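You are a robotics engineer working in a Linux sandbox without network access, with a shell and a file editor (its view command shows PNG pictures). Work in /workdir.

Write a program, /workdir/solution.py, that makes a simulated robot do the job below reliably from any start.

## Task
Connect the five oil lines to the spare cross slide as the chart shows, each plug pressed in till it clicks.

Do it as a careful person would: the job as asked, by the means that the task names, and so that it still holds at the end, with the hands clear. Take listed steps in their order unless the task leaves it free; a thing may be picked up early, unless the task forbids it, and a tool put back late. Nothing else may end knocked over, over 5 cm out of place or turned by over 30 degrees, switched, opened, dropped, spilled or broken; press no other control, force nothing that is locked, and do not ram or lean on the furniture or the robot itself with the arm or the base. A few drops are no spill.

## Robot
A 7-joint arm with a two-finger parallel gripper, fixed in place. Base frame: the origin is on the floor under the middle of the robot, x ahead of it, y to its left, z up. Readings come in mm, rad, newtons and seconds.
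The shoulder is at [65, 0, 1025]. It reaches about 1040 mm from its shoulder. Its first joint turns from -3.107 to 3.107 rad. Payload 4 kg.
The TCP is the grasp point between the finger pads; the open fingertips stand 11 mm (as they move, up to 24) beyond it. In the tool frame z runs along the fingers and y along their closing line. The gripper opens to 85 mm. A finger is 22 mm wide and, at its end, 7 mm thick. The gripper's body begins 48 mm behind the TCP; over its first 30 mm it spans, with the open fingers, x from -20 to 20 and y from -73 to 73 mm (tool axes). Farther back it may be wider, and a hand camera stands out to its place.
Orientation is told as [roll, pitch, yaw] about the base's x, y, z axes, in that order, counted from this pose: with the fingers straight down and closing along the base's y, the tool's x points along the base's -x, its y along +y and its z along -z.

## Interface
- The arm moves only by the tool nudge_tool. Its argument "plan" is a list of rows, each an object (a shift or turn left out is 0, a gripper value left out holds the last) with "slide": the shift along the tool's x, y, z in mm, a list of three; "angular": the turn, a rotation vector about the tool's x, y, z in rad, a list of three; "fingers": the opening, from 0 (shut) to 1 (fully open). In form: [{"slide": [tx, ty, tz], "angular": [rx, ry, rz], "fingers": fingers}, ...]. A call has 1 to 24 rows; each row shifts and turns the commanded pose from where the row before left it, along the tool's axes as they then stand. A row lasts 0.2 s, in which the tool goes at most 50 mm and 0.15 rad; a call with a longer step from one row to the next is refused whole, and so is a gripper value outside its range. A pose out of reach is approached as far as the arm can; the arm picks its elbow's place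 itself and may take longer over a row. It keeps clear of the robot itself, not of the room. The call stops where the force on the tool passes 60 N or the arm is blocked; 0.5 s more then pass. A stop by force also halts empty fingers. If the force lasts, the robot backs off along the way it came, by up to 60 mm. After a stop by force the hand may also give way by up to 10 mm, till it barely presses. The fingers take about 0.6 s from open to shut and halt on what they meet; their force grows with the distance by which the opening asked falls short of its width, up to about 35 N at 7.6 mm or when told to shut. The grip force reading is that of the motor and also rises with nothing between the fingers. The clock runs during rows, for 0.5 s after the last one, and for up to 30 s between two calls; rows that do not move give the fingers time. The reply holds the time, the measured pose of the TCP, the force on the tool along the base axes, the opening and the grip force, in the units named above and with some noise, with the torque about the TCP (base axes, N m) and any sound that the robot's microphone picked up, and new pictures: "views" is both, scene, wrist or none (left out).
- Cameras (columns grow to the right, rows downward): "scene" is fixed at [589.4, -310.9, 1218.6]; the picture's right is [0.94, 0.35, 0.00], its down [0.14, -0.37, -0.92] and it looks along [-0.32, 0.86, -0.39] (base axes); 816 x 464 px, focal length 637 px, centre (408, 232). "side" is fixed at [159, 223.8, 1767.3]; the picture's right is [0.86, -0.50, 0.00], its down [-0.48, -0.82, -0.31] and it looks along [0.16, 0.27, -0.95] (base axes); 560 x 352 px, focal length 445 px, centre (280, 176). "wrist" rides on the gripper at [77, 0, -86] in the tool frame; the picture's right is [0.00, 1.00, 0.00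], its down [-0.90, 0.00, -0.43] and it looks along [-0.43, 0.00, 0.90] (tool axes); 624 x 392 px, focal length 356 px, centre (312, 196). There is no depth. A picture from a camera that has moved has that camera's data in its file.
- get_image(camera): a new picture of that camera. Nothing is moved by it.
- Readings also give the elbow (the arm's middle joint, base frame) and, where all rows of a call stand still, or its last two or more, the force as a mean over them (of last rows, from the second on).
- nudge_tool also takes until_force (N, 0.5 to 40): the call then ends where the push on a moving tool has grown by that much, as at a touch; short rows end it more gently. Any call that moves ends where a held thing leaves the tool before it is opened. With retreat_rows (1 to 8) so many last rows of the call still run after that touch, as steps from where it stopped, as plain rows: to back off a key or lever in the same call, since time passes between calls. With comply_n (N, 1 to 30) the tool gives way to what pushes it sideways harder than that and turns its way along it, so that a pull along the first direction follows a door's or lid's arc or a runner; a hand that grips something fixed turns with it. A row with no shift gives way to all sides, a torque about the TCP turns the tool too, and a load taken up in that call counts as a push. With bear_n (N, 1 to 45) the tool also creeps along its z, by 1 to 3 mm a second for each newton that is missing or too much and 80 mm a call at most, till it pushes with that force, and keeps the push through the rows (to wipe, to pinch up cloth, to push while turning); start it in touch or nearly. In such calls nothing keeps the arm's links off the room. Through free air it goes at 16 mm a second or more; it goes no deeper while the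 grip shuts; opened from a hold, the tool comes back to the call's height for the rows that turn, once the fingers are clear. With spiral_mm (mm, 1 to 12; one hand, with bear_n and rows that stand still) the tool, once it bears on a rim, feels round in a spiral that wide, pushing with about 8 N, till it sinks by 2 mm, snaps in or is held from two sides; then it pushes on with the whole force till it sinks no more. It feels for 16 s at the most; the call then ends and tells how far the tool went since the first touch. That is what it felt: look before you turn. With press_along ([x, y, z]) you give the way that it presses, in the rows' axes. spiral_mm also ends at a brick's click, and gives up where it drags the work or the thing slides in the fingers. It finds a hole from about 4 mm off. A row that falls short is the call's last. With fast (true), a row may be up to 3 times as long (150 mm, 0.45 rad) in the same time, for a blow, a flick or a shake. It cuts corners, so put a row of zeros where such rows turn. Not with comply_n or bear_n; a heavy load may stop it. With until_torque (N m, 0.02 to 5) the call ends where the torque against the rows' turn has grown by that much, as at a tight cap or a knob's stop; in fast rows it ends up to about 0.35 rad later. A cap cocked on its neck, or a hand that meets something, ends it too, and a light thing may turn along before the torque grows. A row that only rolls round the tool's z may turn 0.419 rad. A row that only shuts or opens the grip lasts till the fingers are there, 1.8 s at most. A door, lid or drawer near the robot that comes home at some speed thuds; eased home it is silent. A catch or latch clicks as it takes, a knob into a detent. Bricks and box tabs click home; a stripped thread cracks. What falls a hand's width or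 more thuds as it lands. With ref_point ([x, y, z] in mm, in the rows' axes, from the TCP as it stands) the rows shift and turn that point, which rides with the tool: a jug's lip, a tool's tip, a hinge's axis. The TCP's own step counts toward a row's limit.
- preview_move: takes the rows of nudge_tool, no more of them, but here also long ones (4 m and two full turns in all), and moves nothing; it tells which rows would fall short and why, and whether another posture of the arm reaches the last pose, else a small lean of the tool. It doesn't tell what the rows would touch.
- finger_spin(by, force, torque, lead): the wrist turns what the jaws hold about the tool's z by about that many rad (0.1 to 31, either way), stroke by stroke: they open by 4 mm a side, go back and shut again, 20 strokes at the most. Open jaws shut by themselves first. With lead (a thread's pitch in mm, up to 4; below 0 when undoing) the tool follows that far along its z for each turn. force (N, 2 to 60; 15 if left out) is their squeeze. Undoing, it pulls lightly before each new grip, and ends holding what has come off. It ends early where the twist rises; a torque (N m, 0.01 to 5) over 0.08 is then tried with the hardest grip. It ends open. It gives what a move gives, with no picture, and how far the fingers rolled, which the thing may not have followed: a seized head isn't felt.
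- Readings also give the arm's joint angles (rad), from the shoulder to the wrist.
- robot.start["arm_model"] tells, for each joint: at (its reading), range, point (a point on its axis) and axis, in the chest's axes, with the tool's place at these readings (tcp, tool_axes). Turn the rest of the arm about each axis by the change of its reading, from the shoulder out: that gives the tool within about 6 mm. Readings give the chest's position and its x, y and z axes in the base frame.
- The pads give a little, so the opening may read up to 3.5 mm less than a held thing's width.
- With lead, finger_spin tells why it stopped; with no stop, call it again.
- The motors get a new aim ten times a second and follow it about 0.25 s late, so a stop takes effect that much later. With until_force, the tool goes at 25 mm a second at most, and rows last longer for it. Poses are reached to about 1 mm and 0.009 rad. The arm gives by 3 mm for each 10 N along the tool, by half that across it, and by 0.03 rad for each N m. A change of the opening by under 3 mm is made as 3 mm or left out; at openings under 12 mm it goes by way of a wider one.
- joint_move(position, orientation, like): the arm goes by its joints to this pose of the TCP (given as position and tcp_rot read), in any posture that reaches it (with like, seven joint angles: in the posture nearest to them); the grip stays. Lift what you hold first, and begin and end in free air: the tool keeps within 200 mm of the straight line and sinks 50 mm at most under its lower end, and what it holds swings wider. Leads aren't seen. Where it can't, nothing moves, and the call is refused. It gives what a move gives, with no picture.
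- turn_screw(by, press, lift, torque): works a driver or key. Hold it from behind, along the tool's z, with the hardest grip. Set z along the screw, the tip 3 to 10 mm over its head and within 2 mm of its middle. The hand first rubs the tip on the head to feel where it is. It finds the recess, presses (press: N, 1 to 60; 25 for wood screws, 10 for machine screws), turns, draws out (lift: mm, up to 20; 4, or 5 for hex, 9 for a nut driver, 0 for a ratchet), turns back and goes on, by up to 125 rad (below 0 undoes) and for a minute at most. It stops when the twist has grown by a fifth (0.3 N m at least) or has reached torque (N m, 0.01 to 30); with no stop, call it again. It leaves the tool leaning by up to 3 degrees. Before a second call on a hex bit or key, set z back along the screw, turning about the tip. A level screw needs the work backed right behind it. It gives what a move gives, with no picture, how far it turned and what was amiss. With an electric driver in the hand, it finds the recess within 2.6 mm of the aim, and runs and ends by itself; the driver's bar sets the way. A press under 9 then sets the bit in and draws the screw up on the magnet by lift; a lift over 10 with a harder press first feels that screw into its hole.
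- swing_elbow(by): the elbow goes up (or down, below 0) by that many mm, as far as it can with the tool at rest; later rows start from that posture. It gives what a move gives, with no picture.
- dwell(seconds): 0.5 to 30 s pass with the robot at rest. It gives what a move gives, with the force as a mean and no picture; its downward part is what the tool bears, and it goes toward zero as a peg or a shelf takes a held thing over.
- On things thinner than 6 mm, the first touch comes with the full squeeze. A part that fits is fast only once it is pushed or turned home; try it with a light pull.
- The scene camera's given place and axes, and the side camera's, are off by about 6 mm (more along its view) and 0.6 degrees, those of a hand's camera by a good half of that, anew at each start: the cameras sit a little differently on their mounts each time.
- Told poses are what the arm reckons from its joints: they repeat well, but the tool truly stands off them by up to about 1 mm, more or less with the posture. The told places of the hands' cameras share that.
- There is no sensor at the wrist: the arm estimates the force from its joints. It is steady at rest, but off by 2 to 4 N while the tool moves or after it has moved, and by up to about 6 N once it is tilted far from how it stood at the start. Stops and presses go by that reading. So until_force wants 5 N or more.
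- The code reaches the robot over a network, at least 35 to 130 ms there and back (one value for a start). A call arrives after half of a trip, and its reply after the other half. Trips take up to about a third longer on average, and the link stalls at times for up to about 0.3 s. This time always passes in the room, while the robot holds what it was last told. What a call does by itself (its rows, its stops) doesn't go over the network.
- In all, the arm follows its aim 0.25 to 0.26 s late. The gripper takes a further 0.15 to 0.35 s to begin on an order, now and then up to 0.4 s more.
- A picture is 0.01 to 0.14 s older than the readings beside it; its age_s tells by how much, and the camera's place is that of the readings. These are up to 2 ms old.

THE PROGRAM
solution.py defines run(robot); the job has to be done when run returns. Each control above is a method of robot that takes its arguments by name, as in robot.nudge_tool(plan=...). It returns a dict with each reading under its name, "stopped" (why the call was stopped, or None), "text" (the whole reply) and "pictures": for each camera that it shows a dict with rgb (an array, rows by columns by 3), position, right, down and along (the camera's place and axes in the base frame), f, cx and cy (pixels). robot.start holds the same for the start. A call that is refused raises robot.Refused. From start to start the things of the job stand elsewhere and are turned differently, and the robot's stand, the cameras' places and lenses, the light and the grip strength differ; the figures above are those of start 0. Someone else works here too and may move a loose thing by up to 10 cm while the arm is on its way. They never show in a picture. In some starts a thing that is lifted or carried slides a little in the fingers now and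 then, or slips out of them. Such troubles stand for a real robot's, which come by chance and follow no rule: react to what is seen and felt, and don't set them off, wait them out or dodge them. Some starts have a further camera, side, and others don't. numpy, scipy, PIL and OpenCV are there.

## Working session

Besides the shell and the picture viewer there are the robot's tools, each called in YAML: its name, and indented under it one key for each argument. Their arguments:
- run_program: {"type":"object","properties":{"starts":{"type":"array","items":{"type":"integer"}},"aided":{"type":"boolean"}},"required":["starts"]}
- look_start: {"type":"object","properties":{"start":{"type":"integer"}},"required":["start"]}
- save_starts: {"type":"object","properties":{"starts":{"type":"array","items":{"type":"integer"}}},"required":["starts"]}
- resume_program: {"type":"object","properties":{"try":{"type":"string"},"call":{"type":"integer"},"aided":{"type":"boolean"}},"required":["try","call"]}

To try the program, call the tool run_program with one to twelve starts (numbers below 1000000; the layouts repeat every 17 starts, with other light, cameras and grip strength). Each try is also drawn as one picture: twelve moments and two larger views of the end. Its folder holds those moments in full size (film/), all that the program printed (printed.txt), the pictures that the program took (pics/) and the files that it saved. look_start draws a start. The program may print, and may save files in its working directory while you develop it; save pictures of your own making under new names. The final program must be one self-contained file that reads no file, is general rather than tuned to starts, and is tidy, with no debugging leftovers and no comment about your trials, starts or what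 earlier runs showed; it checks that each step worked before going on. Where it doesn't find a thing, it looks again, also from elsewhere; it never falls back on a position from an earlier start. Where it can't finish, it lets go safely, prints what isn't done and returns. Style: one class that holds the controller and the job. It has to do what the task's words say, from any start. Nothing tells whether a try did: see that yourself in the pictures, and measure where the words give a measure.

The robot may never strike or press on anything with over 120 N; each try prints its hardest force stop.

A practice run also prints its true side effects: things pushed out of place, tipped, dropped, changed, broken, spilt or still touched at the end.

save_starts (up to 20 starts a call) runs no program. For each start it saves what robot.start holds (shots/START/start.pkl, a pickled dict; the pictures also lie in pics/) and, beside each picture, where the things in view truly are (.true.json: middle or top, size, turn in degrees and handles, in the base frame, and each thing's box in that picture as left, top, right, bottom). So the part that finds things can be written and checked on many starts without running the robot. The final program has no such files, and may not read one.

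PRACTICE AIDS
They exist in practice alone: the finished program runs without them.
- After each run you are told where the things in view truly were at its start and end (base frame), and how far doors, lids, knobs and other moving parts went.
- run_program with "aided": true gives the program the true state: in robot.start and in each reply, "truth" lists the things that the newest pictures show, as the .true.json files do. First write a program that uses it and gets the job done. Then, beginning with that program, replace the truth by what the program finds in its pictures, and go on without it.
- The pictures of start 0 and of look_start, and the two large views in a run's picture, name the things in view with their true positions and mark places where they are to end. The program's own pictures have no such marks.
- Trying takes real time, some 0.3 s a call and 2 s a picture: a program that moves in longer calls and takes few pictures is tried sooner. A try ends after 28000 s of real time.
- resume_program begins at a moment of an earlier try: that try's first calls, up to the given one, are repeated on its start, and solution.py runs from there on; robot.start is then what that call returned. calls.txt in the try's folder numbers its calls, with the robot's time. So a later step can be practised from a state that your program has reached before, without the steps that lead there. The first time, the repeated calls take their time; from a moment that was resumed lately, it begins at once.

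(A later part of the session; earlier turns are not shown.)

View /workdir/tmp/m1.png

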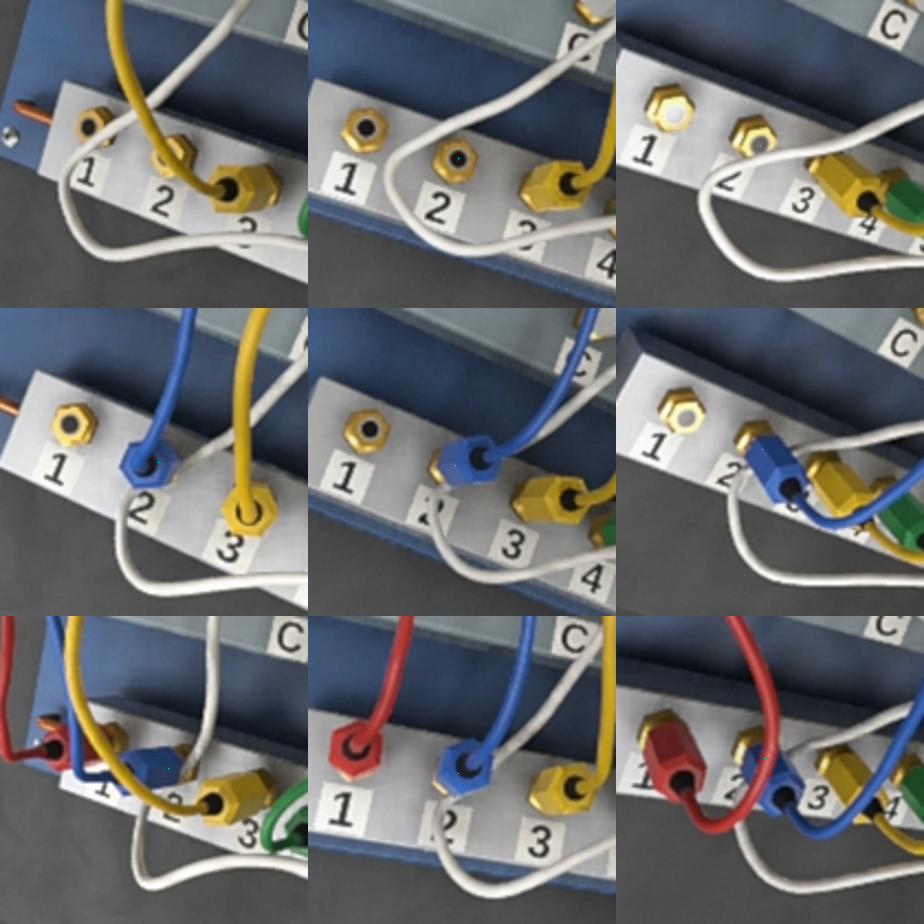

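```bash
cd /workdir && wc -l parts/* && cat parts/50_act.py
```

```text
  210 parts/00_head.py
  199 parts/10_arm.py
  157 parts/20_cam.py
  145 parts/30_plug.py
   59 parts/35_chart.py
  418 parts/40_plan.py
  414 parts/50_act.py
   57 parts/90_dbg.py
    9 parts/95_run.txt
 1668 total

    # -------------------------------------------------------------- searching

    def is_loose(self, plug, anchor=None):
        """Whether this can be a plug that still has to be connected, on a line held at the anchor."""
        return (all(np.linalg.norm(plug.centre - self.rim(port) - BODY * UP) > 14 for port in self.seated)
                and (anchor is None or np.linalg.norm(plug.centre - self.rim(anchor)) < LINE_LENGTH + 30))

    def survey(self, u, v, colours):
        """Takes a wide view, and yields the lying plugs of these colours that it seems to show."""
        spot = self.at(u, v)
        view = self.look(spot, 520)
        floor = spot + np.mgrid[-330:331:3.0, -330:331:3.0, 3:4].reshape(3, -1).T
        floor = floor[self.in_sight(view, floor) & (self.clearance(floor) == 0)]
        for colour in colours:
            shown = sample(self.paint(view, colour, 520), project(view, floor)) > 0.6
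            for plug in self.find_plugs([view], colour, spot, 330):
                yield colour, plug, floor[shown & (np.linalg.norm(floor - plug.centre, axis=1) < 200)]

    def find_lines(self):
        """Notes roughly where each line lies."""
        sightings = [sighting for u in (-330, 280) for sighting in self.survey(u, 90, COLOURS)]
        for colour, plug, points in sorted(sightings, key=lambda sighting: sighting[1].score):
            if plug.score > 0.45:
                self.expected[colour], self.clutter[colour] = plug.centre, points

    def inspect(self, colour, near, anchor):
        """Looks closely at a place: the colour's loose plugs, and points on all loose things."""
        views = self.look_round(near)
        plugs = [plug for plug in self.find_plugs(views, colour, near, 110)
                 if plug.score > 0.55 and self.is_loose(plug, anchor)]
        plugs = [plug for plug in plugs[:1 if anchor else 2] if plug.score > plugs[0].score - 0.15]
        middle = np.mean([plug.centre for plug in plugs], 0) if plugs else near
        return SimpleNamespace(colour=colour, views=views, plugs=plugs, loose=self.loose_points(views, middle))

    def likely_places(self, colour, anchor):
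        """Where a loose plug may be: where it is expected, where its line leads, then all over the bench."""
        last = self.expected.get(colour)
        if last is not None:
            yield last
        if anchor:
            points = self.loose_points(self.look_round(self.rim(anchor)), self.rim(anchor))[colour]
            for distance, place, way in self.line_from(anchor, points)[-1:]:
                end = place + min(LINE_LENGTH - distance, 60) * way
                yield np.r_[end[:2], self.ground(end) + 15]
        spots = [(-330, 90), (280, 90), (-75, 55), (75, 55), (0, 160), (-250, -80), (250, -80), (-550, 150), (500, 150)]
        for u, v in sorted(spots, key=lambda spot: last is not None and np.linalg.norm(self.at(*spot) - last)):
            if abs(u) < 100:
                yield self.at(u, v, 30)
            elif anchor is None or abs(u - PORTS[anchor][0]) < LINE_LENGTH + 100:
                plugs = [plug for _, plug, _ in self.survey(u, v, [colour]) if self.is_loose(plug, anchor)]
                yield from (plug.centre for plug in plugs[:1] if plug.score > 0.35)

    def find_loose(self, colour, anchor):
        """A scene that shows a loose plug of this colour, else one of its line at the anchor, else None."""
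        for near in self.likely_places(colour, anchor):
            scene = self.inspect(colour, near, anchor)
            if scene.plugs:
                self.expected[colour] = np.mean([plug.centre for plug in scene.plugs], 0)
                return scene
        return anchor and self.inspect(colour, self.rim(anchor), anchor)

    def line_on_socket(self, port, own, certain):
        """Looks whether another line lies where a plug would clamp it on the socket; if that is certain,
        takes the nearest. Returns a scene, the place and the line's direction there, or None.
        White is hard to tell from the pale blocks, so it counts only right over the socket's brass."""
        colours = [colour for colour, ports in self.lines.items() if colour != own and self.seated & set(ports)]
        if not colours:
            return None
        rim = self.rim(port)
        loose = self.loose_points(self.look_round(rim), rim)
        points = np.concatenate([loose[colour][:0 if colour == 'white' else None] for colour in colours])
        self.strands = points[points[:, 2] > rim[2] + 4]
        crossings = []
        for colour in colours:
            radius, low, high, least = ((9, 0, 16, 25 - 10 * certain) if colour == 'white' else
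                                        (16 + 10 * certain, -8, 28 + 15 * certain, 25))
            offsets = loose[colour] - rim
            near = offsets[(np.hypot(*offsets.T[:2]) < radius) & (low < offsets[:, 2]) & (offsets[:, 2] < high)]
            if len(near) > least:
                way = np.linalg.svd((near - near.mean(0)) * (1, 1, 0.5), full_matrices=False)[2][0] * (1, 1, 2)
                crossing = near.mean(0) - way * (near.mean(0)[:2] @ way[:2]) / max(way[:2] @ way[:2], 0.3)
                print('   line near socket', colour, len(near), (crossing @ self.plate_axes).round(1))  # DBG
                gap = np.hypot(*crossing[:2]) - 7.5 - 2.5 * ramp(crossing[2], 0, 4)
                if certain or gap < 0:
                    crossings.append((gap, SimpleNamespace(colour=colour, loose=loose), rim + crossing, unit(way)))
        return min(crossings, key=lambda entry: entry[0])[1:] if crossings else None

    def shows_bore(self, view, port):
        """Whether the view shows a dark hole in a ring of brass right at the port."""
        rim = self.rim(port)
        pixel = self.bore_pixel(view, rim)
        return (pixel is not None and np.linalg.norm(on_plane(view, pixel, rim[2]) - rim) < 3
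                and sample(view.image, pixel).max() < 0.4)

    def looks_empty(self, port, views):
        """Whether one of the views shows the port's bore, and they show no plug of its colour.
        A white plug cannot be told from the pale blocks, so there the bore alone counts."""
        colour, body = self.colour_of(port), self.rim(port) + np.linspace(6, 22, 5)[:, None] * UP
        shown = np.mean([sample(self.paint(view, colour, 300), project(view, body)) for view in views])
        return (shown < 0.2 or colour == 'white') and any(self.shows_bore(view, port) for view in views)

    def empty_ports(self):
        """Looks over all ports, and once more at each that seems to have no plug."""
        views = self.look_round(self.at(0, 50, RIM))
        return {port for port in self.seated
                if self.looks_empty(port, views) and self.looks_empty(port, self.look_round(self.rim(port)))}

    def look_again(self, scene, plug):
        """The plug's pose from where the hand now stands; None if it is no longer there."""
        views = self.painted(scene.views + [self.snapshot()], scene.colour, plug.centre)
        fresh = self.refine_plug(views + views[-1:], plug.centre, plug.stem, 1.5, plug.lying)
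        score = self.plug_score(views[-1:], fresh.centre[None], fresh.stem[None])[0]
        if score < 0.7 or np.linalg.norm(fresh.centre - plug.centre) > 2: print('   again', (fresh.centre - plug.centre).round(1), round(float(score), 2))  # DBG
        return fresh if score > 0.3 and np.linalg.norm(fresh.centre - plug.centre) < 6 else None

    # -------------------------------------------------------------- handling

    def holds_plug(self):
        return 13.5 < self.reply['opening'] < 20.5 and self.reply['grip_force'] > 10

    def close_on(self, pos, rot):
        """Goes down along the fingers to a pose, feeling its way at the end, and shuts the grip."""
        self.move((pos - 45 * rot[:, 2], rot), step=25.0)
        if not self.move((pos, rot), step=5.0, until_force=9):
            self.shift(UP * 1.0)
        return np.linalg.norm(self.pos - pos) < 4 and self.send([{'fingers': 0.0}])

    def slip_out(self, pos, rot):
        """Goes by way of a pose to high over the bench; tells whether it got clear without pulling."""
        self.move((pos, rot), self.overhead(pos, rot), step=25.0, until_force=7)
        if self.reply['stopped']: print('   HOOKED', self.local(self.pos).round(), self.force)  # DBG
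        return not self.reply['stopped'] or self.pos[2] > self.origin[2] + 265

    def let_go(self, opening=26):
        """Opens the fingers a little and takes the hand up and away. If a line hangs on its knuckles
        or its camera, it slackens the line and slips out to another side."""
        self.set_fingers(max(opening, self.reply['opening'] + 7 * (self.reply['grip_force'] > 10)))
        rot, slack = self.rot, self.pos + 35 * UP
        if self.slip_out(self.pos - 100 * rot[:, 2], rot):
            return
        sides = slack + 80 * level(azimuth_of(rot[:, 1]) + np.radians([0, 180, 90, 270, 45, 135, 225, 315]))
        for side in sides[self.hazard(sides, np.array([rot] * len(sides)), opening) < 10]:
            self.move((slack, rot), step=25.0, until_force=12)
            if self.slip_out(side, rot):
                return

    def pick(self, scene, plans):
        """Takes hold by the first of the plans that the arm can follow; returns that plan or None."""
        for plan in plans[:4]:
            grasp = plan.grasp
            if (self.travel(grasp.pos - 100 * grasp.rot[:, 2], grasp.rot, plan.joints)
                    and self.in_reach((grasp.pos, grasp.rot), *zip(plan.pos, plan.rot))):
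                break
        else:
            return None
        self.set_fingers(grasp.opening)
        if plan.part.pinch:
            return plan if self.close_on(grasp.pos - 1.5 * plan.part.lying * UP, grasp.rot) else self.let_go()
        plug = self.look_again(scene, plan.part)
        if plug is None:
            return None
        spin = np.cross(plan.part.stem, plug.stem)
        pos, rot = plug.centre + turn(spin) @ (grasp.pos - plan.part.centre), turn(spin) @ grasp.rot
        if self.close_on(pos, rot) and self.holds_plug():
            plan.miss = (self.pos - pos) @ rot * (1, 0, 1)
            return plan
        print('   missed', (self.pos - pos).round(1), self.reply['opening'])  # DBG
        return self.let_go(grasp.opening)

    def carry(self, plan):
        """Takes what is held along the plan's path; a line held at its other end is not pulled on."""
        poses = list(zip(plan.pos, plan.rot))[:None if plan.port else -1]
        if not plan.anchor and not plan.part.pinch:
            return self.move(*poses, step=22.0, angle=0.1)
        arrived = self.move(*poses, step=12.0, angle=0.1, until_force=9 if plan.part.pinch else 13)
        self.tried['snagged'] += bool(plan.anchor) and 'force' in str(self.reply['stopped'])
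        return arrived

    def move_aside(self, plan):
        """Carries what is held to the plan's end and lets go of it there, or else where it came from."""
        self.spots.append(plan.spot)
        if self.carry(plan):
            self.lay_down(plan.pos[-1], plan.rot[-1])
        elif self.holds_plug():
            self.put_back(plan)
        else:
            self.let_go()

    def lower(self):
        """Takes what is held straight down, so that it does not fall when the fingers open."""
        self.shift((self.ground(self.pos, 30) + 30 - self.pos[2]).clip(max=0) * UP, step=5.0, until_force=9)

    def lay_down(self, pos, rot):
        self.move((pos + UP, rot), step=5.0, until_force=9)
        if self.pos[2] > pos[2] + 60:
            self.lower()
        self.let_go()

    def put_back(self, plan):
        """Returns the held plug the way it came, and lays it down."""
        last = np.argmin(np.linalg.norm(plan.pos - self.pos, axis=1))
        self.move(*zip(plan.pos[last::-1], plan.rot[last::-1]), step=20.0, angle=0.1)
        self.lay_down(plan.grasp.pos, plan.grasp.rot)

    def tap(self, place, rot, rim):
        """Taps the held plug's stem down at a place, and tells how far it sank below the rim."""
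        self.shift((rim + 2.5 - self.pos[2]) * UP, step=4.0)
        self.move((np.r_[place[:2], rim + 2.5], rot), step=4.0)
        depth = rim - self.press(rim - 5, 11)
        print(f' {depth:.1f}', end='')  # DBG
        return depth

    def feel_into_bore(self, hover, rot):
        """Taps the stem on the rim to learn its height, then round the bore till the stem sinks in.
        A doubtful find has to have more rim beyond it. Returns the TCP's height at the rim, or None."""
        axes = np.array([np.cross(rot[:, 1], UP), rot[:, 1]])
        for side in (4.5, -4.5):
            self.shift((hover[2] - self.pos[2]) * UP, step=4.0)
            self.move((hover + side * axes[1], rot), step=8.0)
            rim = self.press(hover[2] - 2 * (HOVER - TIP), 8)
            print(f'   rim {rim - hover[2] + HOVER - TIP:.1f} taps', end='')  # DBG
            if rim > hover[2] + TIP - HOVER - 2.5 or self.clicked or not self.holds_plug():
                break
        for count, offset in enumerate(TAPS @ axes):
            if self.clicked or not self.holds_plug() or rim < hover[2] + TIP - HOVER - 2.5:
                break
            depth = self.tap(hover + offset, rot, rim)
            found = self.pos
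            if depth < -2 or np.hypot(*(found - hover - offset)[:2]) > 4:
                break
            if depth > 3:
                print(' at', (axes @ (self.pos - hover)).round(1), end='')  # DBG
                beyond = found + 4.5 * unit(offset - 0.1 * axes[1])
                if (count < 3 and depth > 5) or self.tap(beyond, rot, rim) < 3 < self.tap(found, rot, rim):
                    return rim
                break
        self.shift((hover[2] - self.pos[2]) * UP, step=4.0)
        return None

    def touch(self, floor, force):
        """Like a press, but it goes on after an earlier click."""
        clicked, self.clicked = self.clicked, False
        reached = self.press(floor, force)
        self.clicked |= clicked
        return reached

    def press(self, floor, force):
        """Pushes straight down till a click, at most to this height of the TCP and with this force,
        eases off and returns the height reached. The aim gives way to side forces and keeps the hand
        from tilting under the load, since either would jam the stem."""
        aim, aim_rot, rot, unloaded = self.pos, self.rot, self.rot, self.force
        done, self.rebound = self.clicked, 0
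        while not done:
            done = self.clicked
            step = np.clip(0.15 * (self.force - unloaded), -1.2, 1.2) * (1, 1, 0) - 2 * UP
            tilt = Rotation.from_matrix(rot @ self.rot.T).as_rotvec()
            if self.send([{'slide': (step @ aim_rot).tolist(), 'angular': (tilt @ aim_rot).tolist()}]):
                aim, aim_rot = aim + step, turn(tilt) @ aim_rot
            elif 'left the tool' in str(self.reply['stopped']):
                aim, aim_rot = self.pos, self.rot
            else:
                return self.pos[2]
            done |= self.pos[2] < floor or self.force[2] - unloaded[2] > force
        reached = self.pos[2]
        if force > 15: self.probe('press', round(reached - floor, 1), (self.force - unloaded).round())  # DBG
        back = Rotation.from_matrix(aim_rot.T @ self.rot).as_rotvec()
        self.send([{'slide': (0.3 * (self.pos - aim) @ aim_rot).tolist(), 'angular': (0.3 * back).tolist()}] * 3)
        self.rebound = self.pos[2] - reached
        if force > 15: self.probe('eased', round(self.pos[2] - reached, 2))  # DBG
        return reached

    def settle_by_shoulder(self, grasp, port):
        """Sets the fingertips on a plug that stands in its port, on either side of its boot, and presses
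        it home if need be. Tells whether it is right down, which it is not with a line caught under it."""
        self.set_fingers(26)
        corner = self.pos + self.rot @ [11 * grasp.flip, 0, 24.3]
        offset = self.rim(port) + (BODY + TIP) * UP - corner
        self.shift(offset * UP, step=8.0)
        self.shift(offset * (1, 1, 0), step=8.0)
        self.set_fingers(10)
        home = self.pos[2] - TIP + BODY
        proud = self.touch(home - 5, 8) - home
        print(f' shoulder {proud:.1f}', end='')  # DBG
        if self.clicked:
            return proud < PROUD
        self.touch(home - 5, 54)
        if self.rebound > 0.7:
            return False
        self.touch(home - 5, 20)
        self.shift(6 * UP, step=3.0)
        left = self.touch(home - 5, 8) - home
        print(f' again {left:.1f};', end='')  # DBG
        return left < np.clip(proud - 1.7, PROUD / 2, PROUD)

    def draw_out(self, hover, rot):
        """Grips the plug in the port anew and lifts it; tells whether it came out."""
        self.set_fingers(28)
        self.move((hover + (BODY + 3 - HOVER) * UP, rot), step=5.0, until_force=10)
        self.send([{'fingers': 0.0}])
        if self.holds_plug():
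            self.shift((hover - self.pos) * UP, step=3.0)
        return self.holds_plug() and self.pos[2] > hover[2] - 10

    def insert(self, plan, port):
        """Presses the held plug into the port and lets go of it; tells whether it went home.
        One that does not, or that rebounds on a line caught under it, is drawn out and stays in the hand."""
        hover, rot = plan.pos[-1] + plan.rot[-1] @ plan.miss, plan.rot[-1]
        if abs(self.joints[2]) > 0.2:
            self.note(self.robot.swing_elbow(by=200))
        self.clicked = False
        rim = self.feel_into_bore(hover, rot)
        if rim is None:
            return False
        standing, home = self.pos, rim - TIP + BODY
        sunk = home - self.press(home - 5, 26)
        sprung = self.clicked and self.rebound > 0.22
        down = not sprung and ((self.clicked and 0.2 < sunk < 3) or self.settle_by_shoulder(plan.grasp, port))
        if not self.clicked or not (down or self.tried['clamped'] > 3):
            self.probe('DRAWN')  # DBG
            self.tried['clamped'] += 1
            if self.draw_out(np.r_[standing[:2], hover[2]], rot) or not self.clicked:
                return False
        self.let_go()
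        self.probe('left')  # DBG
        return True

    # -------------------------------------------------------------------- job

    def clear_socket(self, port, colour, clamped):
        """Draws other lines off the socket, looking again each time; tells whether it is free."""
        for certain in (clamped, False, False):
            found = self.line_on_socket(port, colour, certain)
            if found is None:
                return True
            plan = self.pick(found[0], self.safest(self.ways_off_socket(found[0], port, *found[1:])))
            if plan:
                self.move_aside(plan)
            self.tried['cleared'] += 1
        return False

    def connect_plug(self, colour, port, anchor):
        """One attempt at bringing a loose plug of this colour into the port, or to a better place."""
        scene = self.find_loose(colour, anchor)
        plans = self.plans(scene, port, anchor) if scene else []
        if not plans:
            self.tried['stuck'] += 1
            if anchor:
                scene = self.inspect(colour, self.rim(anchor), anchor)
                plans = self.plans(scene, port, anchor)
        plan = self.pick(scene, plans)
        if plan is None:
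            self.tried['missed'] += 1
        elif plan.port is None:
            self.move_aside(plan)
            self.tried['aside'] += 1
            self.expected[colour] = plan.spot
        elif self.carry(plan) and self.holds_plug() and self.insert(plan, port):
            self.seated.add(port)
            trail = self.at(*PORTS[port], 15) + np.arange(0, 201, 10)[:, None] * level(plan.direction)
            self.expected[colour], self.clutter[colour] = trail[17], trail[:0 if anchor else None]
        elif self.holds_plug():
            self.put_back(plan)
        else:
            self.expected[colour] = (self.pos + self.rot @ plan.grasp.centre) * (1, 1, 0) + (self.origin[2] + 15) * UP
            self.let_go()

    def colour_of(self, port):
        return next(colour for colour, ports in self.lines.items() if port in ports)

    def connect_port(self, port):
        colour = self.colour_of(port)
        anchor = next((other for other in self.lines[colour] if other in self.seated), None)
        self.tried, self.spots, clamped = Counter(), [], 0
        for attempt in range(ATTEMPTS):
            if port in self.seated:
                return
            free = self.clear_socket(port, colour, self.tried['clamped'] > clamped)
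            clamped = self.tried['clamped']
            if free or attempt % 3 == 2:
                self.connect_plug(colour, port, anchor)

    def shuts_in(self, port):
        """Whether a plug in this port would leave an empty port of the manifold between two plugs."""
        row = ''.join('x' if other in self.seated | {port} else '-' for other in PORTS if other.isdigit())
        return port.isdigit() and '-' in row.strip('-')

    def work(self):
        self.find_plate()
        self.read_chart()
        self.find_lines()
        failures = Counter()
        for _ in range(2 * len(PORTS)):
            waiting = [port for port in PORT_ORDER if port not in self.seated and failures[port] < ROUNDS]
            if not waiting:
                return
            port = min(waiting, key=lambda port: failures[port] + 1.5 * self.shuts_in(port))
            self.connect_port(port)
            failures[port] += port not in self.seated
            if self.popped or waiting == [port]:
                self.popped = False
                self.seated -= self.empty_ports()

    def finish(self):
        """Sets down whatever is still held, takes the hand away and tells what is not done."""
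        if self.reply['grip_force'] > 10:
            self.lower()
            self.let_go()
        self.go_home()
        missing = [port for port in PORTS if port not in self.seated]
        if missing:
            print('Not done: no plug is pressed home in', ', '.join(missing))
        else:
            print('All five lines are connected.')
```

```bash
cd /workdir && cat parts/00_head.py parts/10_arm.py && cat clean.sh build.sh
```

```text
"""Connects five oil lines between a manifold and a cross slide. Units: mm, rad, N."""
from collections import Counter
from itertools import product
from types import SimpleNamespace

import cv2
import numpy as np
from scipy.optimize import least_squares
from scipy.spatial import cKDTree
from scipy.spatial.transform import Rotation

COLOURS = ('red', 'blue', 'yellow', 'green', 'white')
LINE_LENGTH = 290.0
# In this order no plug has to go in between two others, and the hand has a free side at each port.
PORT_ORDER = 'E3D45CBA21'
ROUNDS, ATTEMPTS = 2, 10  # per port, and per round
DETOUR = 4.0  # what it costs, in units of risk, to lay a plug down elsewhere first

# Plate frame: origin on the bench under port 3, u from port 1 to port 5, v toward the slide.
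PORTS = {'1': (-72, 0), '2': (-36, 0), '3': (0, 0), '4': (36, 0), '5': (72, 0),
         'A': (-95, 80), 'B': (-52, 130), 'C': (0, 80), 'D': (52, 130), 'E': (95, 80)}
RIM = 49.0  # height of the sockets' rims over the bench
BENCH_GUESS = 740.0
# Plate, manifold, slide, slide base, knob and feed pipe: u from, u to, v from, v to, height.
BLOCKS = [(-145, 145, -34, 166, 10), (-96, 96, -28, 14, 38), (-118, 118, 53, 148, 38),
          (-135, 135, 70, 130, 22), (118, 143, 93, 107, 37), (-132, -96, -11, -3, 26)]

# The chart's sheet leans back. Its diagram's ports count from the foot's middle, right and up.
SHEET_WIDTH, SHEET_HEIGHT, SHEET_LEAN = 420.0, 305.0, np.radians(30)
DIAGRAM = {port: (0.9 * u - 84, 1.115 * v + 68) for port, (u, v) in PORTS.items()}

# A plug along its axis, from the middle of its body: stem tip, body ends, boot end.
TIP, BODY, BOOT = 27.0, 14.0, 22.0
BODY_RADIUS, LYING_HEIGHT = 8.8, 8.0
HOVER = TIP + 12  # a carried plug arrives with its middle this high over the rim
HANGING = 335.0  # a level plug held this high lifts the other plug clear
PROUD = 2.2  # felt with the fingertips, a plug that stands higher than this is not home
LANDING = 300.0  # a line's other plug is set down this far from the first port
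# Places at which to tap for a bore, along the hand's plane and across it, likeliest first.
TAPS = np.array(sorted(((2 * i + j % 2, 1.7 * j) for i in range(-3, 4) for j in range(-2, 3)),
                       key=lambda tap: tap[0] ** 2 + 2 * tap[1] ** 2)[:19])
# Hue from and to (each fading over the given degrees), and the saturation of full colour.
PAINTS = {'red': (-12, 8, 14, 8, 0.55), 'yellow': (44, 5, 62, 10, 0.65), 'green': (115, 15, 150, 15, 0.45),
          'blue': (216, 3, 232, 10, 0.6), 'brass': (33, 8, 52, 10, 0.42)}

UP = np.array([0.0, 0.0, 1.0])
TOOL_DOWN = np.diag([-1.0, 1.0, -1.0])
CAMERA_PLACE = np.array([77.0, 0.0, -86.0])
CAMERA_AXES = np.array([[0, -0.902, -0.4318], [1, 0, 0], [0, -0.4318, 0.902]])
CAMERA_BOX = 6  # the camera's place among the hand's boxes
UPPER_ARM, FOREARM, WRIST_TO_TCP = 421.0, 314.4, 309.5
MAST_AZIMUTH = 1.5  # beyond it the upper arm comes near the robot's mast


def unit(v):
    v = np.asarray(v, float)
    return v / np.linalg.norm(v, axis=-1, keepdims=True)


def dot(a, b):
    return np.sum(a * b, axis=-1)


def wrap(angle):
    return (angle + np.pi) % (2 * np.pi) - np.pi


def level(azimuth):
    """The horizontal unit vector with this azimuth."""
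    return np.stack([np.cos(azimuth), np.sin(azimuth), np.zeros_like(azimuth, float)], -1)


def azimuth_of(v):
    return np.arctan2(v[..., 1], v[..., 0])


def turn(vector):
    return Rotation.from_rotvec(vector).as_matrix()


def attitude_of(rot):
    """A tool rotation as its lean from straight down (about x and y) and its spin about the vertical."""
    lean = unit(np.cross(-UP, rot[:, 2]) + (1e-9, 0, 0)) * np.arccos(np.clip(-rot[2, 2], -1, 1))
    return lean + UP * azimuth_of((turn(-lean) @ rot @ TOOL_DOWN)[:, 0])


def rotation_of(attitude):
    return turn(attitude * (1, 1, 0)) @ turn(attitude * UP) @ TOOL_DOWN


def ramp(x, low, high):
    return np.clip((x - low) / (high - low), 0, 1)


def project(view, points):
    """Pixel places (pixel centres at whole numbers) of points in the base frame."""
    p = (points - view.place) @ view.axes
    return view.f * p[..., :2] / np.maximum(p[..., 2:], 1.0) + view.centre


def on_plane(view, pixels, z):
    """Where the rays through these pixels meet the horizontal plane at height z."""
    p = (np.asarray(pixels, float) - view.centre) / view.f
    ray = p @ view.axes[:, :2].T + view.axes[:, 2]
    return view.place + ray * (z - view.place[2]) / np.minimum(ray[..., 2:], -1e-6)


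def sample(image, pixels):
    """The image's values at pixel places of any shape; zero outside the picture."""
    count = pixels.size // 2
    flat = np.resize(pixels.astype(np.float32), (count // 1024 + 1, 1024, 2))
    values = cv2.remap(image, flat, None, cv2.INTER_LINEAR).reshape(-1, *image.shape[2:])
    return values[:count].reshape(pixels.shape[:-1] + image.shape[2:])


def follow(points, place, way, length):
    """Traces a line through a cloud of its points. Yields how far it got, the place and the direction."""
    distance = 0
    while distance < length:
        offsets = points - place
        gaps = np.linalg.norm(offsets, axis=1)
        for step, cone in ((8, 0.8), (9, 0.3), (16, 0.7), (24, 0.8), (32, 0.85)):
            near = offsets[(abs(gaps - step) < 3) & (offsets @ way > cone * gaps)]
            if len(near) > 5:
                break
        else:
            return
        crowd = cKDTree(near).query_ball_point(near, 5)
        move = near[max(crowd, key=len)].mean(0)
        distance, place, way = distance + np.linalg.norm(move), place + move, unit(0.4 * way + unit(move))
        yield distance, place, way


def plug_template():
    """Probes round a plug's outline. Each row: place along and across the axis, outward step in
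    the picture, bulge of the end face, weight on the plug's colour and weight on brass."""
    rows = []

    def edge(places, gap, weights):
        for (along, across, normal, bulge), side in product(places, (-1, 1)):
            step = gap * side * np.array(normal)
            rows.append([along, across + step[0], step[1], bulge,
                         *(-side * np.array(weights) / len(places))])

    sides = [(a, s * BODY_RADIUS, (s, 0), 0) for a in np.linspace(-11, 11, 6) for s in (-1, 1)]
    ends = [(e * (BODY - 0.5), b, (0, e), e * np.sqrt(BODY_RADIUS ** 2 - b * b) * 0.9)
            for e in (-1, 1) for b in (-6, -5, 5, 6)]
    stem = [(a, s * 3, (s, 0), 0) for a in (19, 21, 24) for s in (-1, 1)]
    for gap in (1.3, 3.0):
        edge(sides, gap, (0.16, 0))
        edge(ends, gap, (0.08, 0))
        edge([(TIP, b, (0, 1), 2.5) for b in (-1, 1)], gap, (0, 0.04))
    edge(stem, 1.5, (0, 0.16))
    rows += [[a, b, 0, 0, 0.12 / 6, 0] for a in (-7, 0, 7) for b in (-3, 3)]
    rows += [[a, 0, 0, 0, 0, 0.05] for a in (18, 20.5)]
    rows += [[-BOOT + 2.5, 0, 0, 0, -0.08, -0.12], [-BOOT - 2.5, 0, 0, 0, 0.06, 0]]
    return np.array(rows, np.float32)


TEMPLATE = plug_template()
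ROUGH = np.array([[-8, 0, 0, 0, 0.25, 0], [8, 0, 0, 0, 0.25, 0], [0, 14, 0, 0, -0.2, 0], [0, -14, 0, 0, -0.2, 0],
                  [19, 0, 0, 0, 0, 0.3], [24, 0, 0, 0, 0, 0.2], [22, 8, 0, 0, 0, -0.15],
                  [22, -8, 0, 0, 0, -0.15], [-19, 0, 0, 0, -0.15, -0.15]], np.float32)


def hand_boxes(opening):
    """The hand as boxes in the tool frame, mirrored in y: lower and upper corners. The first is the
    space between the pads, the next two are the fingers, and the others include a margin."""
    w = opening / 2
    return np.array([
        [(-11, -w, -14), (11, w, 24.3)], [(-11, w, -14), (11, w + 7, 24.3)], [(-8, w, -17), (8, w + 14.5, 17.5)],
        [(-18, w, -42), (18, w + 35, -15)], [(-23, -9, -108), (23, 71, -36)], [(-55, -9, -125), (-24, 19, -82)],
        [(30, -9, -121), (103, 17, -81)], [(-42, -9, -160), (42, 42, -100)], [(-48, -9, -166), (82, 49, -139)],
        [(-50, -9, -350), (50, 50, -160)]], np.float32)


def box_distances(boxes, pos, rot, points, ignored=0):
    """For each tool pose and hand box, the distance of the nearest point but the ignored few."""
    result = np.full((len(pos), len(boxes)), 99.0)
    for i in range(len(pos)):
        p = ((points - pos[i]) @ rot[i]).astype(np.float32)
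        p[:, 1] = abs(p[:, 1])
        p = p[(abs(p[:, 0] - 25) < 95) & (p[:, 1] < 85) & (p[:, 2] < 40), None]
        if len(p) > ignored:
            out = np.maximum(boxes[:, 0] - p, p - boxes[:, 1])
            distances = np.linalg.norm(np.maximum(out, 0), axis=-1) + np.minimum(out.max(-1), 0)
            result[i] = np.partition(distances, ignored, 0)[ignored]
    return result


def make_grasp(tilt, flip, depth=6.5):
    """The tool's axes in a plug's frame (stem, left, up), and the plug's stem and centre in the tool's.
    The fingers stand at the tilt to the stem, with the camera on the stem's side or (flip -1) the
    line's, and their tips reach by depth past the plug's axis."""
    sin, cos = np.sin(tilt), abs(np.cos(tilt))
    x, z = np.array([sin, 0, cos]), np.array([cos, 0, -sin])
    contact = (min(depth * sin / cos, (22 - depth * cos) / sin) - depth * cos / sin) / 2
    corner = np.array([-max(contact, 22 * sin - 12.5), 0, -depth])
    axes = np.column_stack([flip * x, [0, -flip, 0], z])
    centre = (24.3 * z - 11 * x - corner) @ axes
    axes[:2] *= np.sign(np.cos(tilt))
    return SimpleNamespace(tilt=tilt, flip=flip, axes=axes, stem=axes[0], centre=centre)


def tool_poses(grasp, centres, angles):
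    """The tool's poses that put a grasped plug at these centres, with rows of heading, dip and roll."""
    rot = Rotation.from_euler('ZYX', angles).as_matrix() @ grasp.axes
    return centres - rot @ grasp.centre, rot


class OilLineJob:
    """The arm's controller, the picture analysis and the job itself."""

    def __init__(self, robot):
        self.robot = robot
        self.clicked = self.popped = False
        self.rebound = 0  # how far the tool came back up after the last press
        self.note(robot.start)
        model = robot.start['arm_model']
        self.shoulder = robot.start['chest position'] + np.array(
            [*model['point'][0][:2], model['point'][1][2]])
        self.limits = np.array(model['range'])
        self.random = np.random.default_rng(0)
        self.mount_error = np.zeros(6)
        self.origin = np.array([0.0, 0.0, BENCH_GUESS])
        self.plate_axes = np.eye(3)
        self.chart_stand = None
        self.lines = None
        self.seated = set()
        self.expected = {}
        self.clutter = {}
        self.strands = np.zeros((0, 3))
        self.tried = Counter()  # how the attempts at the present port have ended
        self.spots = []  # where things have been laid aside in those attempts

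    # ------------------------------------------------------------------ arm

    def note(self, reply):
        """Keeps a reply's readings and tells whether its call ran to the end."""
        self.reply = reply
        self.pos = np.array(reply['position'], float)
        self.rot = Rotation.from_euler('xyz', reply['tcp_rot']).as_matrix() @ TOOL_DOWN
        self.joints = np.array(reply['joint angles'], float)
        self.force = np.array(reply['contact_force'], float)
        heard = str(reply.get('heard'))
        self.clicked |= 'snap' in heard or 'click' in heard
        self.popped |= 'pop' in heard
        return not reply['stopped'] and not any(key.startswith('out of reach') for key in reply)

    def rows_through(self, poses, step, angle):
        """Rows that lead from the present pose through these (position, rotation) pairs."""
        rows, pos, rot = [], self.pos, self.rot
        for goal, goal_rot in poses:
            spin = Rotation.from_matrix(rot.T @ goal_rot).as_rotvec()
            count = int(max(np.linalg.norm(goal - pos) / step, np.linalg.norm(spin) / angle)) + 1
            for i in range(count):
                slide = (goal - pos) @ rot @ turn(spin * i / count) / count
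                rows.append({'slide': slide.tolist(), 'angular': (spin / count).tolist()})
            pos, rot = goal, goal_rot
        return rows

    def send(self, rows, **options):
        return self.note(self.robot.nudge_tool(plan=rows, **options))

    def move(self, *poses, step=40.0, angle=0.14, opening=None, **options):
        """Goes through the poses; on a long way, it keeps the elbow from drifting toward the mast."""
        rows = self.rows_through(poses, step, angle)
        if opening is not None:
            rows[0]['fingers'] = opening / 85
        while rows:
            if len(rows) > 2 and self.joints[0] > MAST_AZIMUTH and self.joints[2] > 0.2:
                self.note(self.robot.swing_elbow(by=200))
            count = 8 if self.joints[0] > MAST_AZIMUTH - 0.5 else 16
            if not self.send(rows[:count], **options):
                return False
            rows = rows[count:]
        return True

    def shift(self, offset, step=20.0, **options):
        return self.move((self.pos + offset, self.rot), step=step, **options)

    def set_fingers(self, opening):
        if abs(self.reply['opening'] - opening) > 1:
            self.send([{'fingers': min(opening / 85, 1.0)}])

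    def in_reach(self, *poses):
        try:
            preview = self.robot.preview_move(plan=self.rows_through(poses, 4000.0, 7.0))
        except self.robot.Refused:
            return False
        return 'every row is in reach' in preview['text']

    def glide(self, pos, rot, steady=False, **options):
        """Goes straight to a pose if the whole way is in reach and clear; tells whether it did.
        To be steady, the arm has to be in its best posture already and the wrist has to stay bent."""
        share = np.linspace(0, 1, 13)[:, None]
        way = (self.pos + share * (pos - self.pos),
               self.rot @ turn(share * Rotation.from_matrix(self.rot.T @ rot).as_rotvec()))
        joints, margin = self.best_posture(*way)
        if steady and (abs(joints - self.joints).max() > 0.6 or self.drift(*way).max() > 0.5):
            return False
        way = way[0][1:], way[1][1:]
        return (margin > 0.08 and self.hazard(*way, 85).max() < 0.5
                and self.in_reach(*zip(*way)) and self.move((pos, rot), **options))

    def posture(self, pos, rot):
        """Joint angles, elbow up and wrist pitched forward, for tool poses of any batch shape."""
        tool_x, tool_z = rot[..., 0], rot[..., 2]
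        wrist = pos - WRIST_TO_TCP * tool_z - self.shoulder
        azimuth, span = azimuth_of(wrist), np.linalg.norm(wrist, axis=-1)
        elbow = np.arccos(np.clip((span ** 2 - UPPER_ARM ** 2 - FOREARM ** 2)
                                  / (2 * UPPER_ARM * FOREARM), -1, 1))
        lean = np.arccos(wrist[..., 2] / span) - np.arctan2(
            FOREARM * np.sin(elbow), UPPER_ARM + FOREARM * np.cos(elbow))
        forearm = (level(azimuth) * np.sin(lean + elbow)[..., None]
                   + UP * np.cos(lean + elbow)[..., None])
        side = level(azimuth + np.pi / 2)
        hinge = unit(np.cross(forearm, tool_z) + 1e-6 * side)
        roll = -np.arctan2(dot(np.cross(side, hinge), forearm), dot(side, hinge))
        pitch = np.arccos(np.clip(dot(forearm, tool_z), -1, 1))
        rest_x = np.cross(tool_z, hinge)
        spin = -np.arctan2(dot(np.cross(rest_x, tool_x), tool_z), dot(rest_x, tool_x))
        return np.stack([azimuth, lean, 0 * lean, elbow, roll, pitch, spin], -1)

    def strain(self, pos, rot):
        """For each tool pose, 0 if the arm takes it with ease, up to 10 if it cannot."""
        joints = self.posture(pos, rot)
        room = np.min([joints[:, 3] - 0.33, *(self.limits[[1, 3, 5], 1] - joints[:, [1, 3, 5]]).T], 0)
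        return 10 * ramp(room, 0.2, 0.05) ** 2

    def drift(self, pos, rot):
        """For each tool pose, from 0 to 1, the risk that a straight wrist drags the elbow to the mast."""
        joints = self.posture(pos, rot)
        return ramp(joints[:, 5], 0.45, 0.2) * ramp(joints[:, 0], 0.2, 0.8)

    def best_posture(self, pos, rot):
        """Start joints for a path of poses, and the margin that it keeps from the joints' limits."""
        path = self.posture(pos, rot)
        best = None
        for flip in (0, 1):
            joints = path.copy()
            joints[:, 5] *= 1 - 2 * flip
            joints[:, [4, 6]] = np.unwrap(wrap(path[:, [4, 6]] + np.pi * flip), axis=0)
            margin = np.minimum(joints - self.limits[:, 0], self.limits[:, 1] - joints).min(0)
            rank = margin.min() + 0.05 * margin[[4, 6]].min()
            if best is None or rank > best[0]:
                best = rank, joints[0], margin.min()
        return best[1:]

    def flip_risk(self, start, pos, rot):
        """From 0 to 1, the risk on a path that the wrist flips where it nearly straightens and meets a limit."""
        path = np.r_[[start], self.posture(pos, rot)]
        bent = np.r_[True, path[1:, 5] > 0.3]
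        roll = np.unwrap(path[bent, 4], period=np.pi)
        spin = np.unwrap(path[:, 4] + path[:, 6])[bent] - roll
        return ramp(abs(np.r_[roll, spin]).max() - self.limits[6, 1], 0, 0.8)

    def outward(self, point, spin, lean=0.8):
        """The attitude in which the hand leans away from the shoulder at this point, to reach far."""
        return lean * level(azimuth_of(point - self.shoulder) - np.pi / 2) + spin * UP

    def overhead(self, pos, rot):
        """A pose in reach, over or near this one, from which the hand can swing over all on the bench."""
        attitude = attitude_of(rot)
        for share in (0, 0.3, 0.6, 1):
            rot = rotation_of(attitude + share * (self.outward(pos, attitude[2]) - attitude))
            wrist = pos - WRIST_TO_TCP * rot[:, 2] - self.shoulder
            wrist[2] = max(wrist[2], self.origin[2] + 270 + WRIST_TO_TCP - self.shoulder[2])
            wrist[:2] *= min(1, np.sqrt(700 ** 2 - min(wrist[2], 650) ** 2) / np.hypot(*wrist[:2]))
            high = self.shoulder + wrist + WRIST_TO_TCP * rot[:, 2]
            if self.strain(high[None], rot[None])[0] == 0:
                break
        return high, rot

    def rise(self):
        high, rot = self.overhead(self.pos, self.rot)
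        if high[2] - self.pos[2] > 15:
            self.move((high, rot), step=35.0)

    def swing_to(self, pos, rot, joints):
        """Goes by the joints to a pose high over the bench; tells whether it got there."""
        angles = Rotation.from_matrix(rot @ TOOL_DOWN).as_euler('xyz')
        try:
            return self.note(self.robot.joint_move(
                position=pos.tolist(), orientation=angles.tolist(), like=joints.tolist()))
        except self.robot.Refused:
            return False

    def go_home(self):
        """Brings the hand upright in front of the robot, away from its mast."""
        self.rise()
        if self.joints[0] > MAST_AZIMUTH:
            back = turn(-0.5 * UP)
            self.glide(self.shoulder + back @ (self.pos - self.shoulder), back @ self.rot)
        azimuth = min(azimuth_of(self.pos - self.shoulder), 1.1)
        home = self.shoulder + 430 * level(azimuth) + 60 * UP
        upright = turn(UP * (azimuth + np.pi)) @ TOOL_DOWN
        return self.swing_to(home, upright, self.posture(home, upright)) or self.glide(home, upright)

    def travel(self, pos, rot, joints=None):
        """Takes the empty hand to a pose from above, in a posture near the given joints."""
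        over = self.overhead(pos, rot)
        if joints is None:
            joints = self.best_posture(over[0][None], over[1][None])[0]
        self.rise()
        arrived = self.swing_to(*over, joints) or (
            self.go_home() and (self.swing_to(*over, joints) or self.glide(*over)))
        return arrived and self.move((pos, rot), step=35.0)

#!/bin/bash
cat parts/[0-8]*.py | grep -v '# DBG' > job_clean.py
cat job_clean.py parts/95_run.txt > ${1:-solution.py}
#!/bin/bash
cat parts/[0-8]*.py > job.py
cat job.py parts/90_dbg.py $1 > solution.py
```

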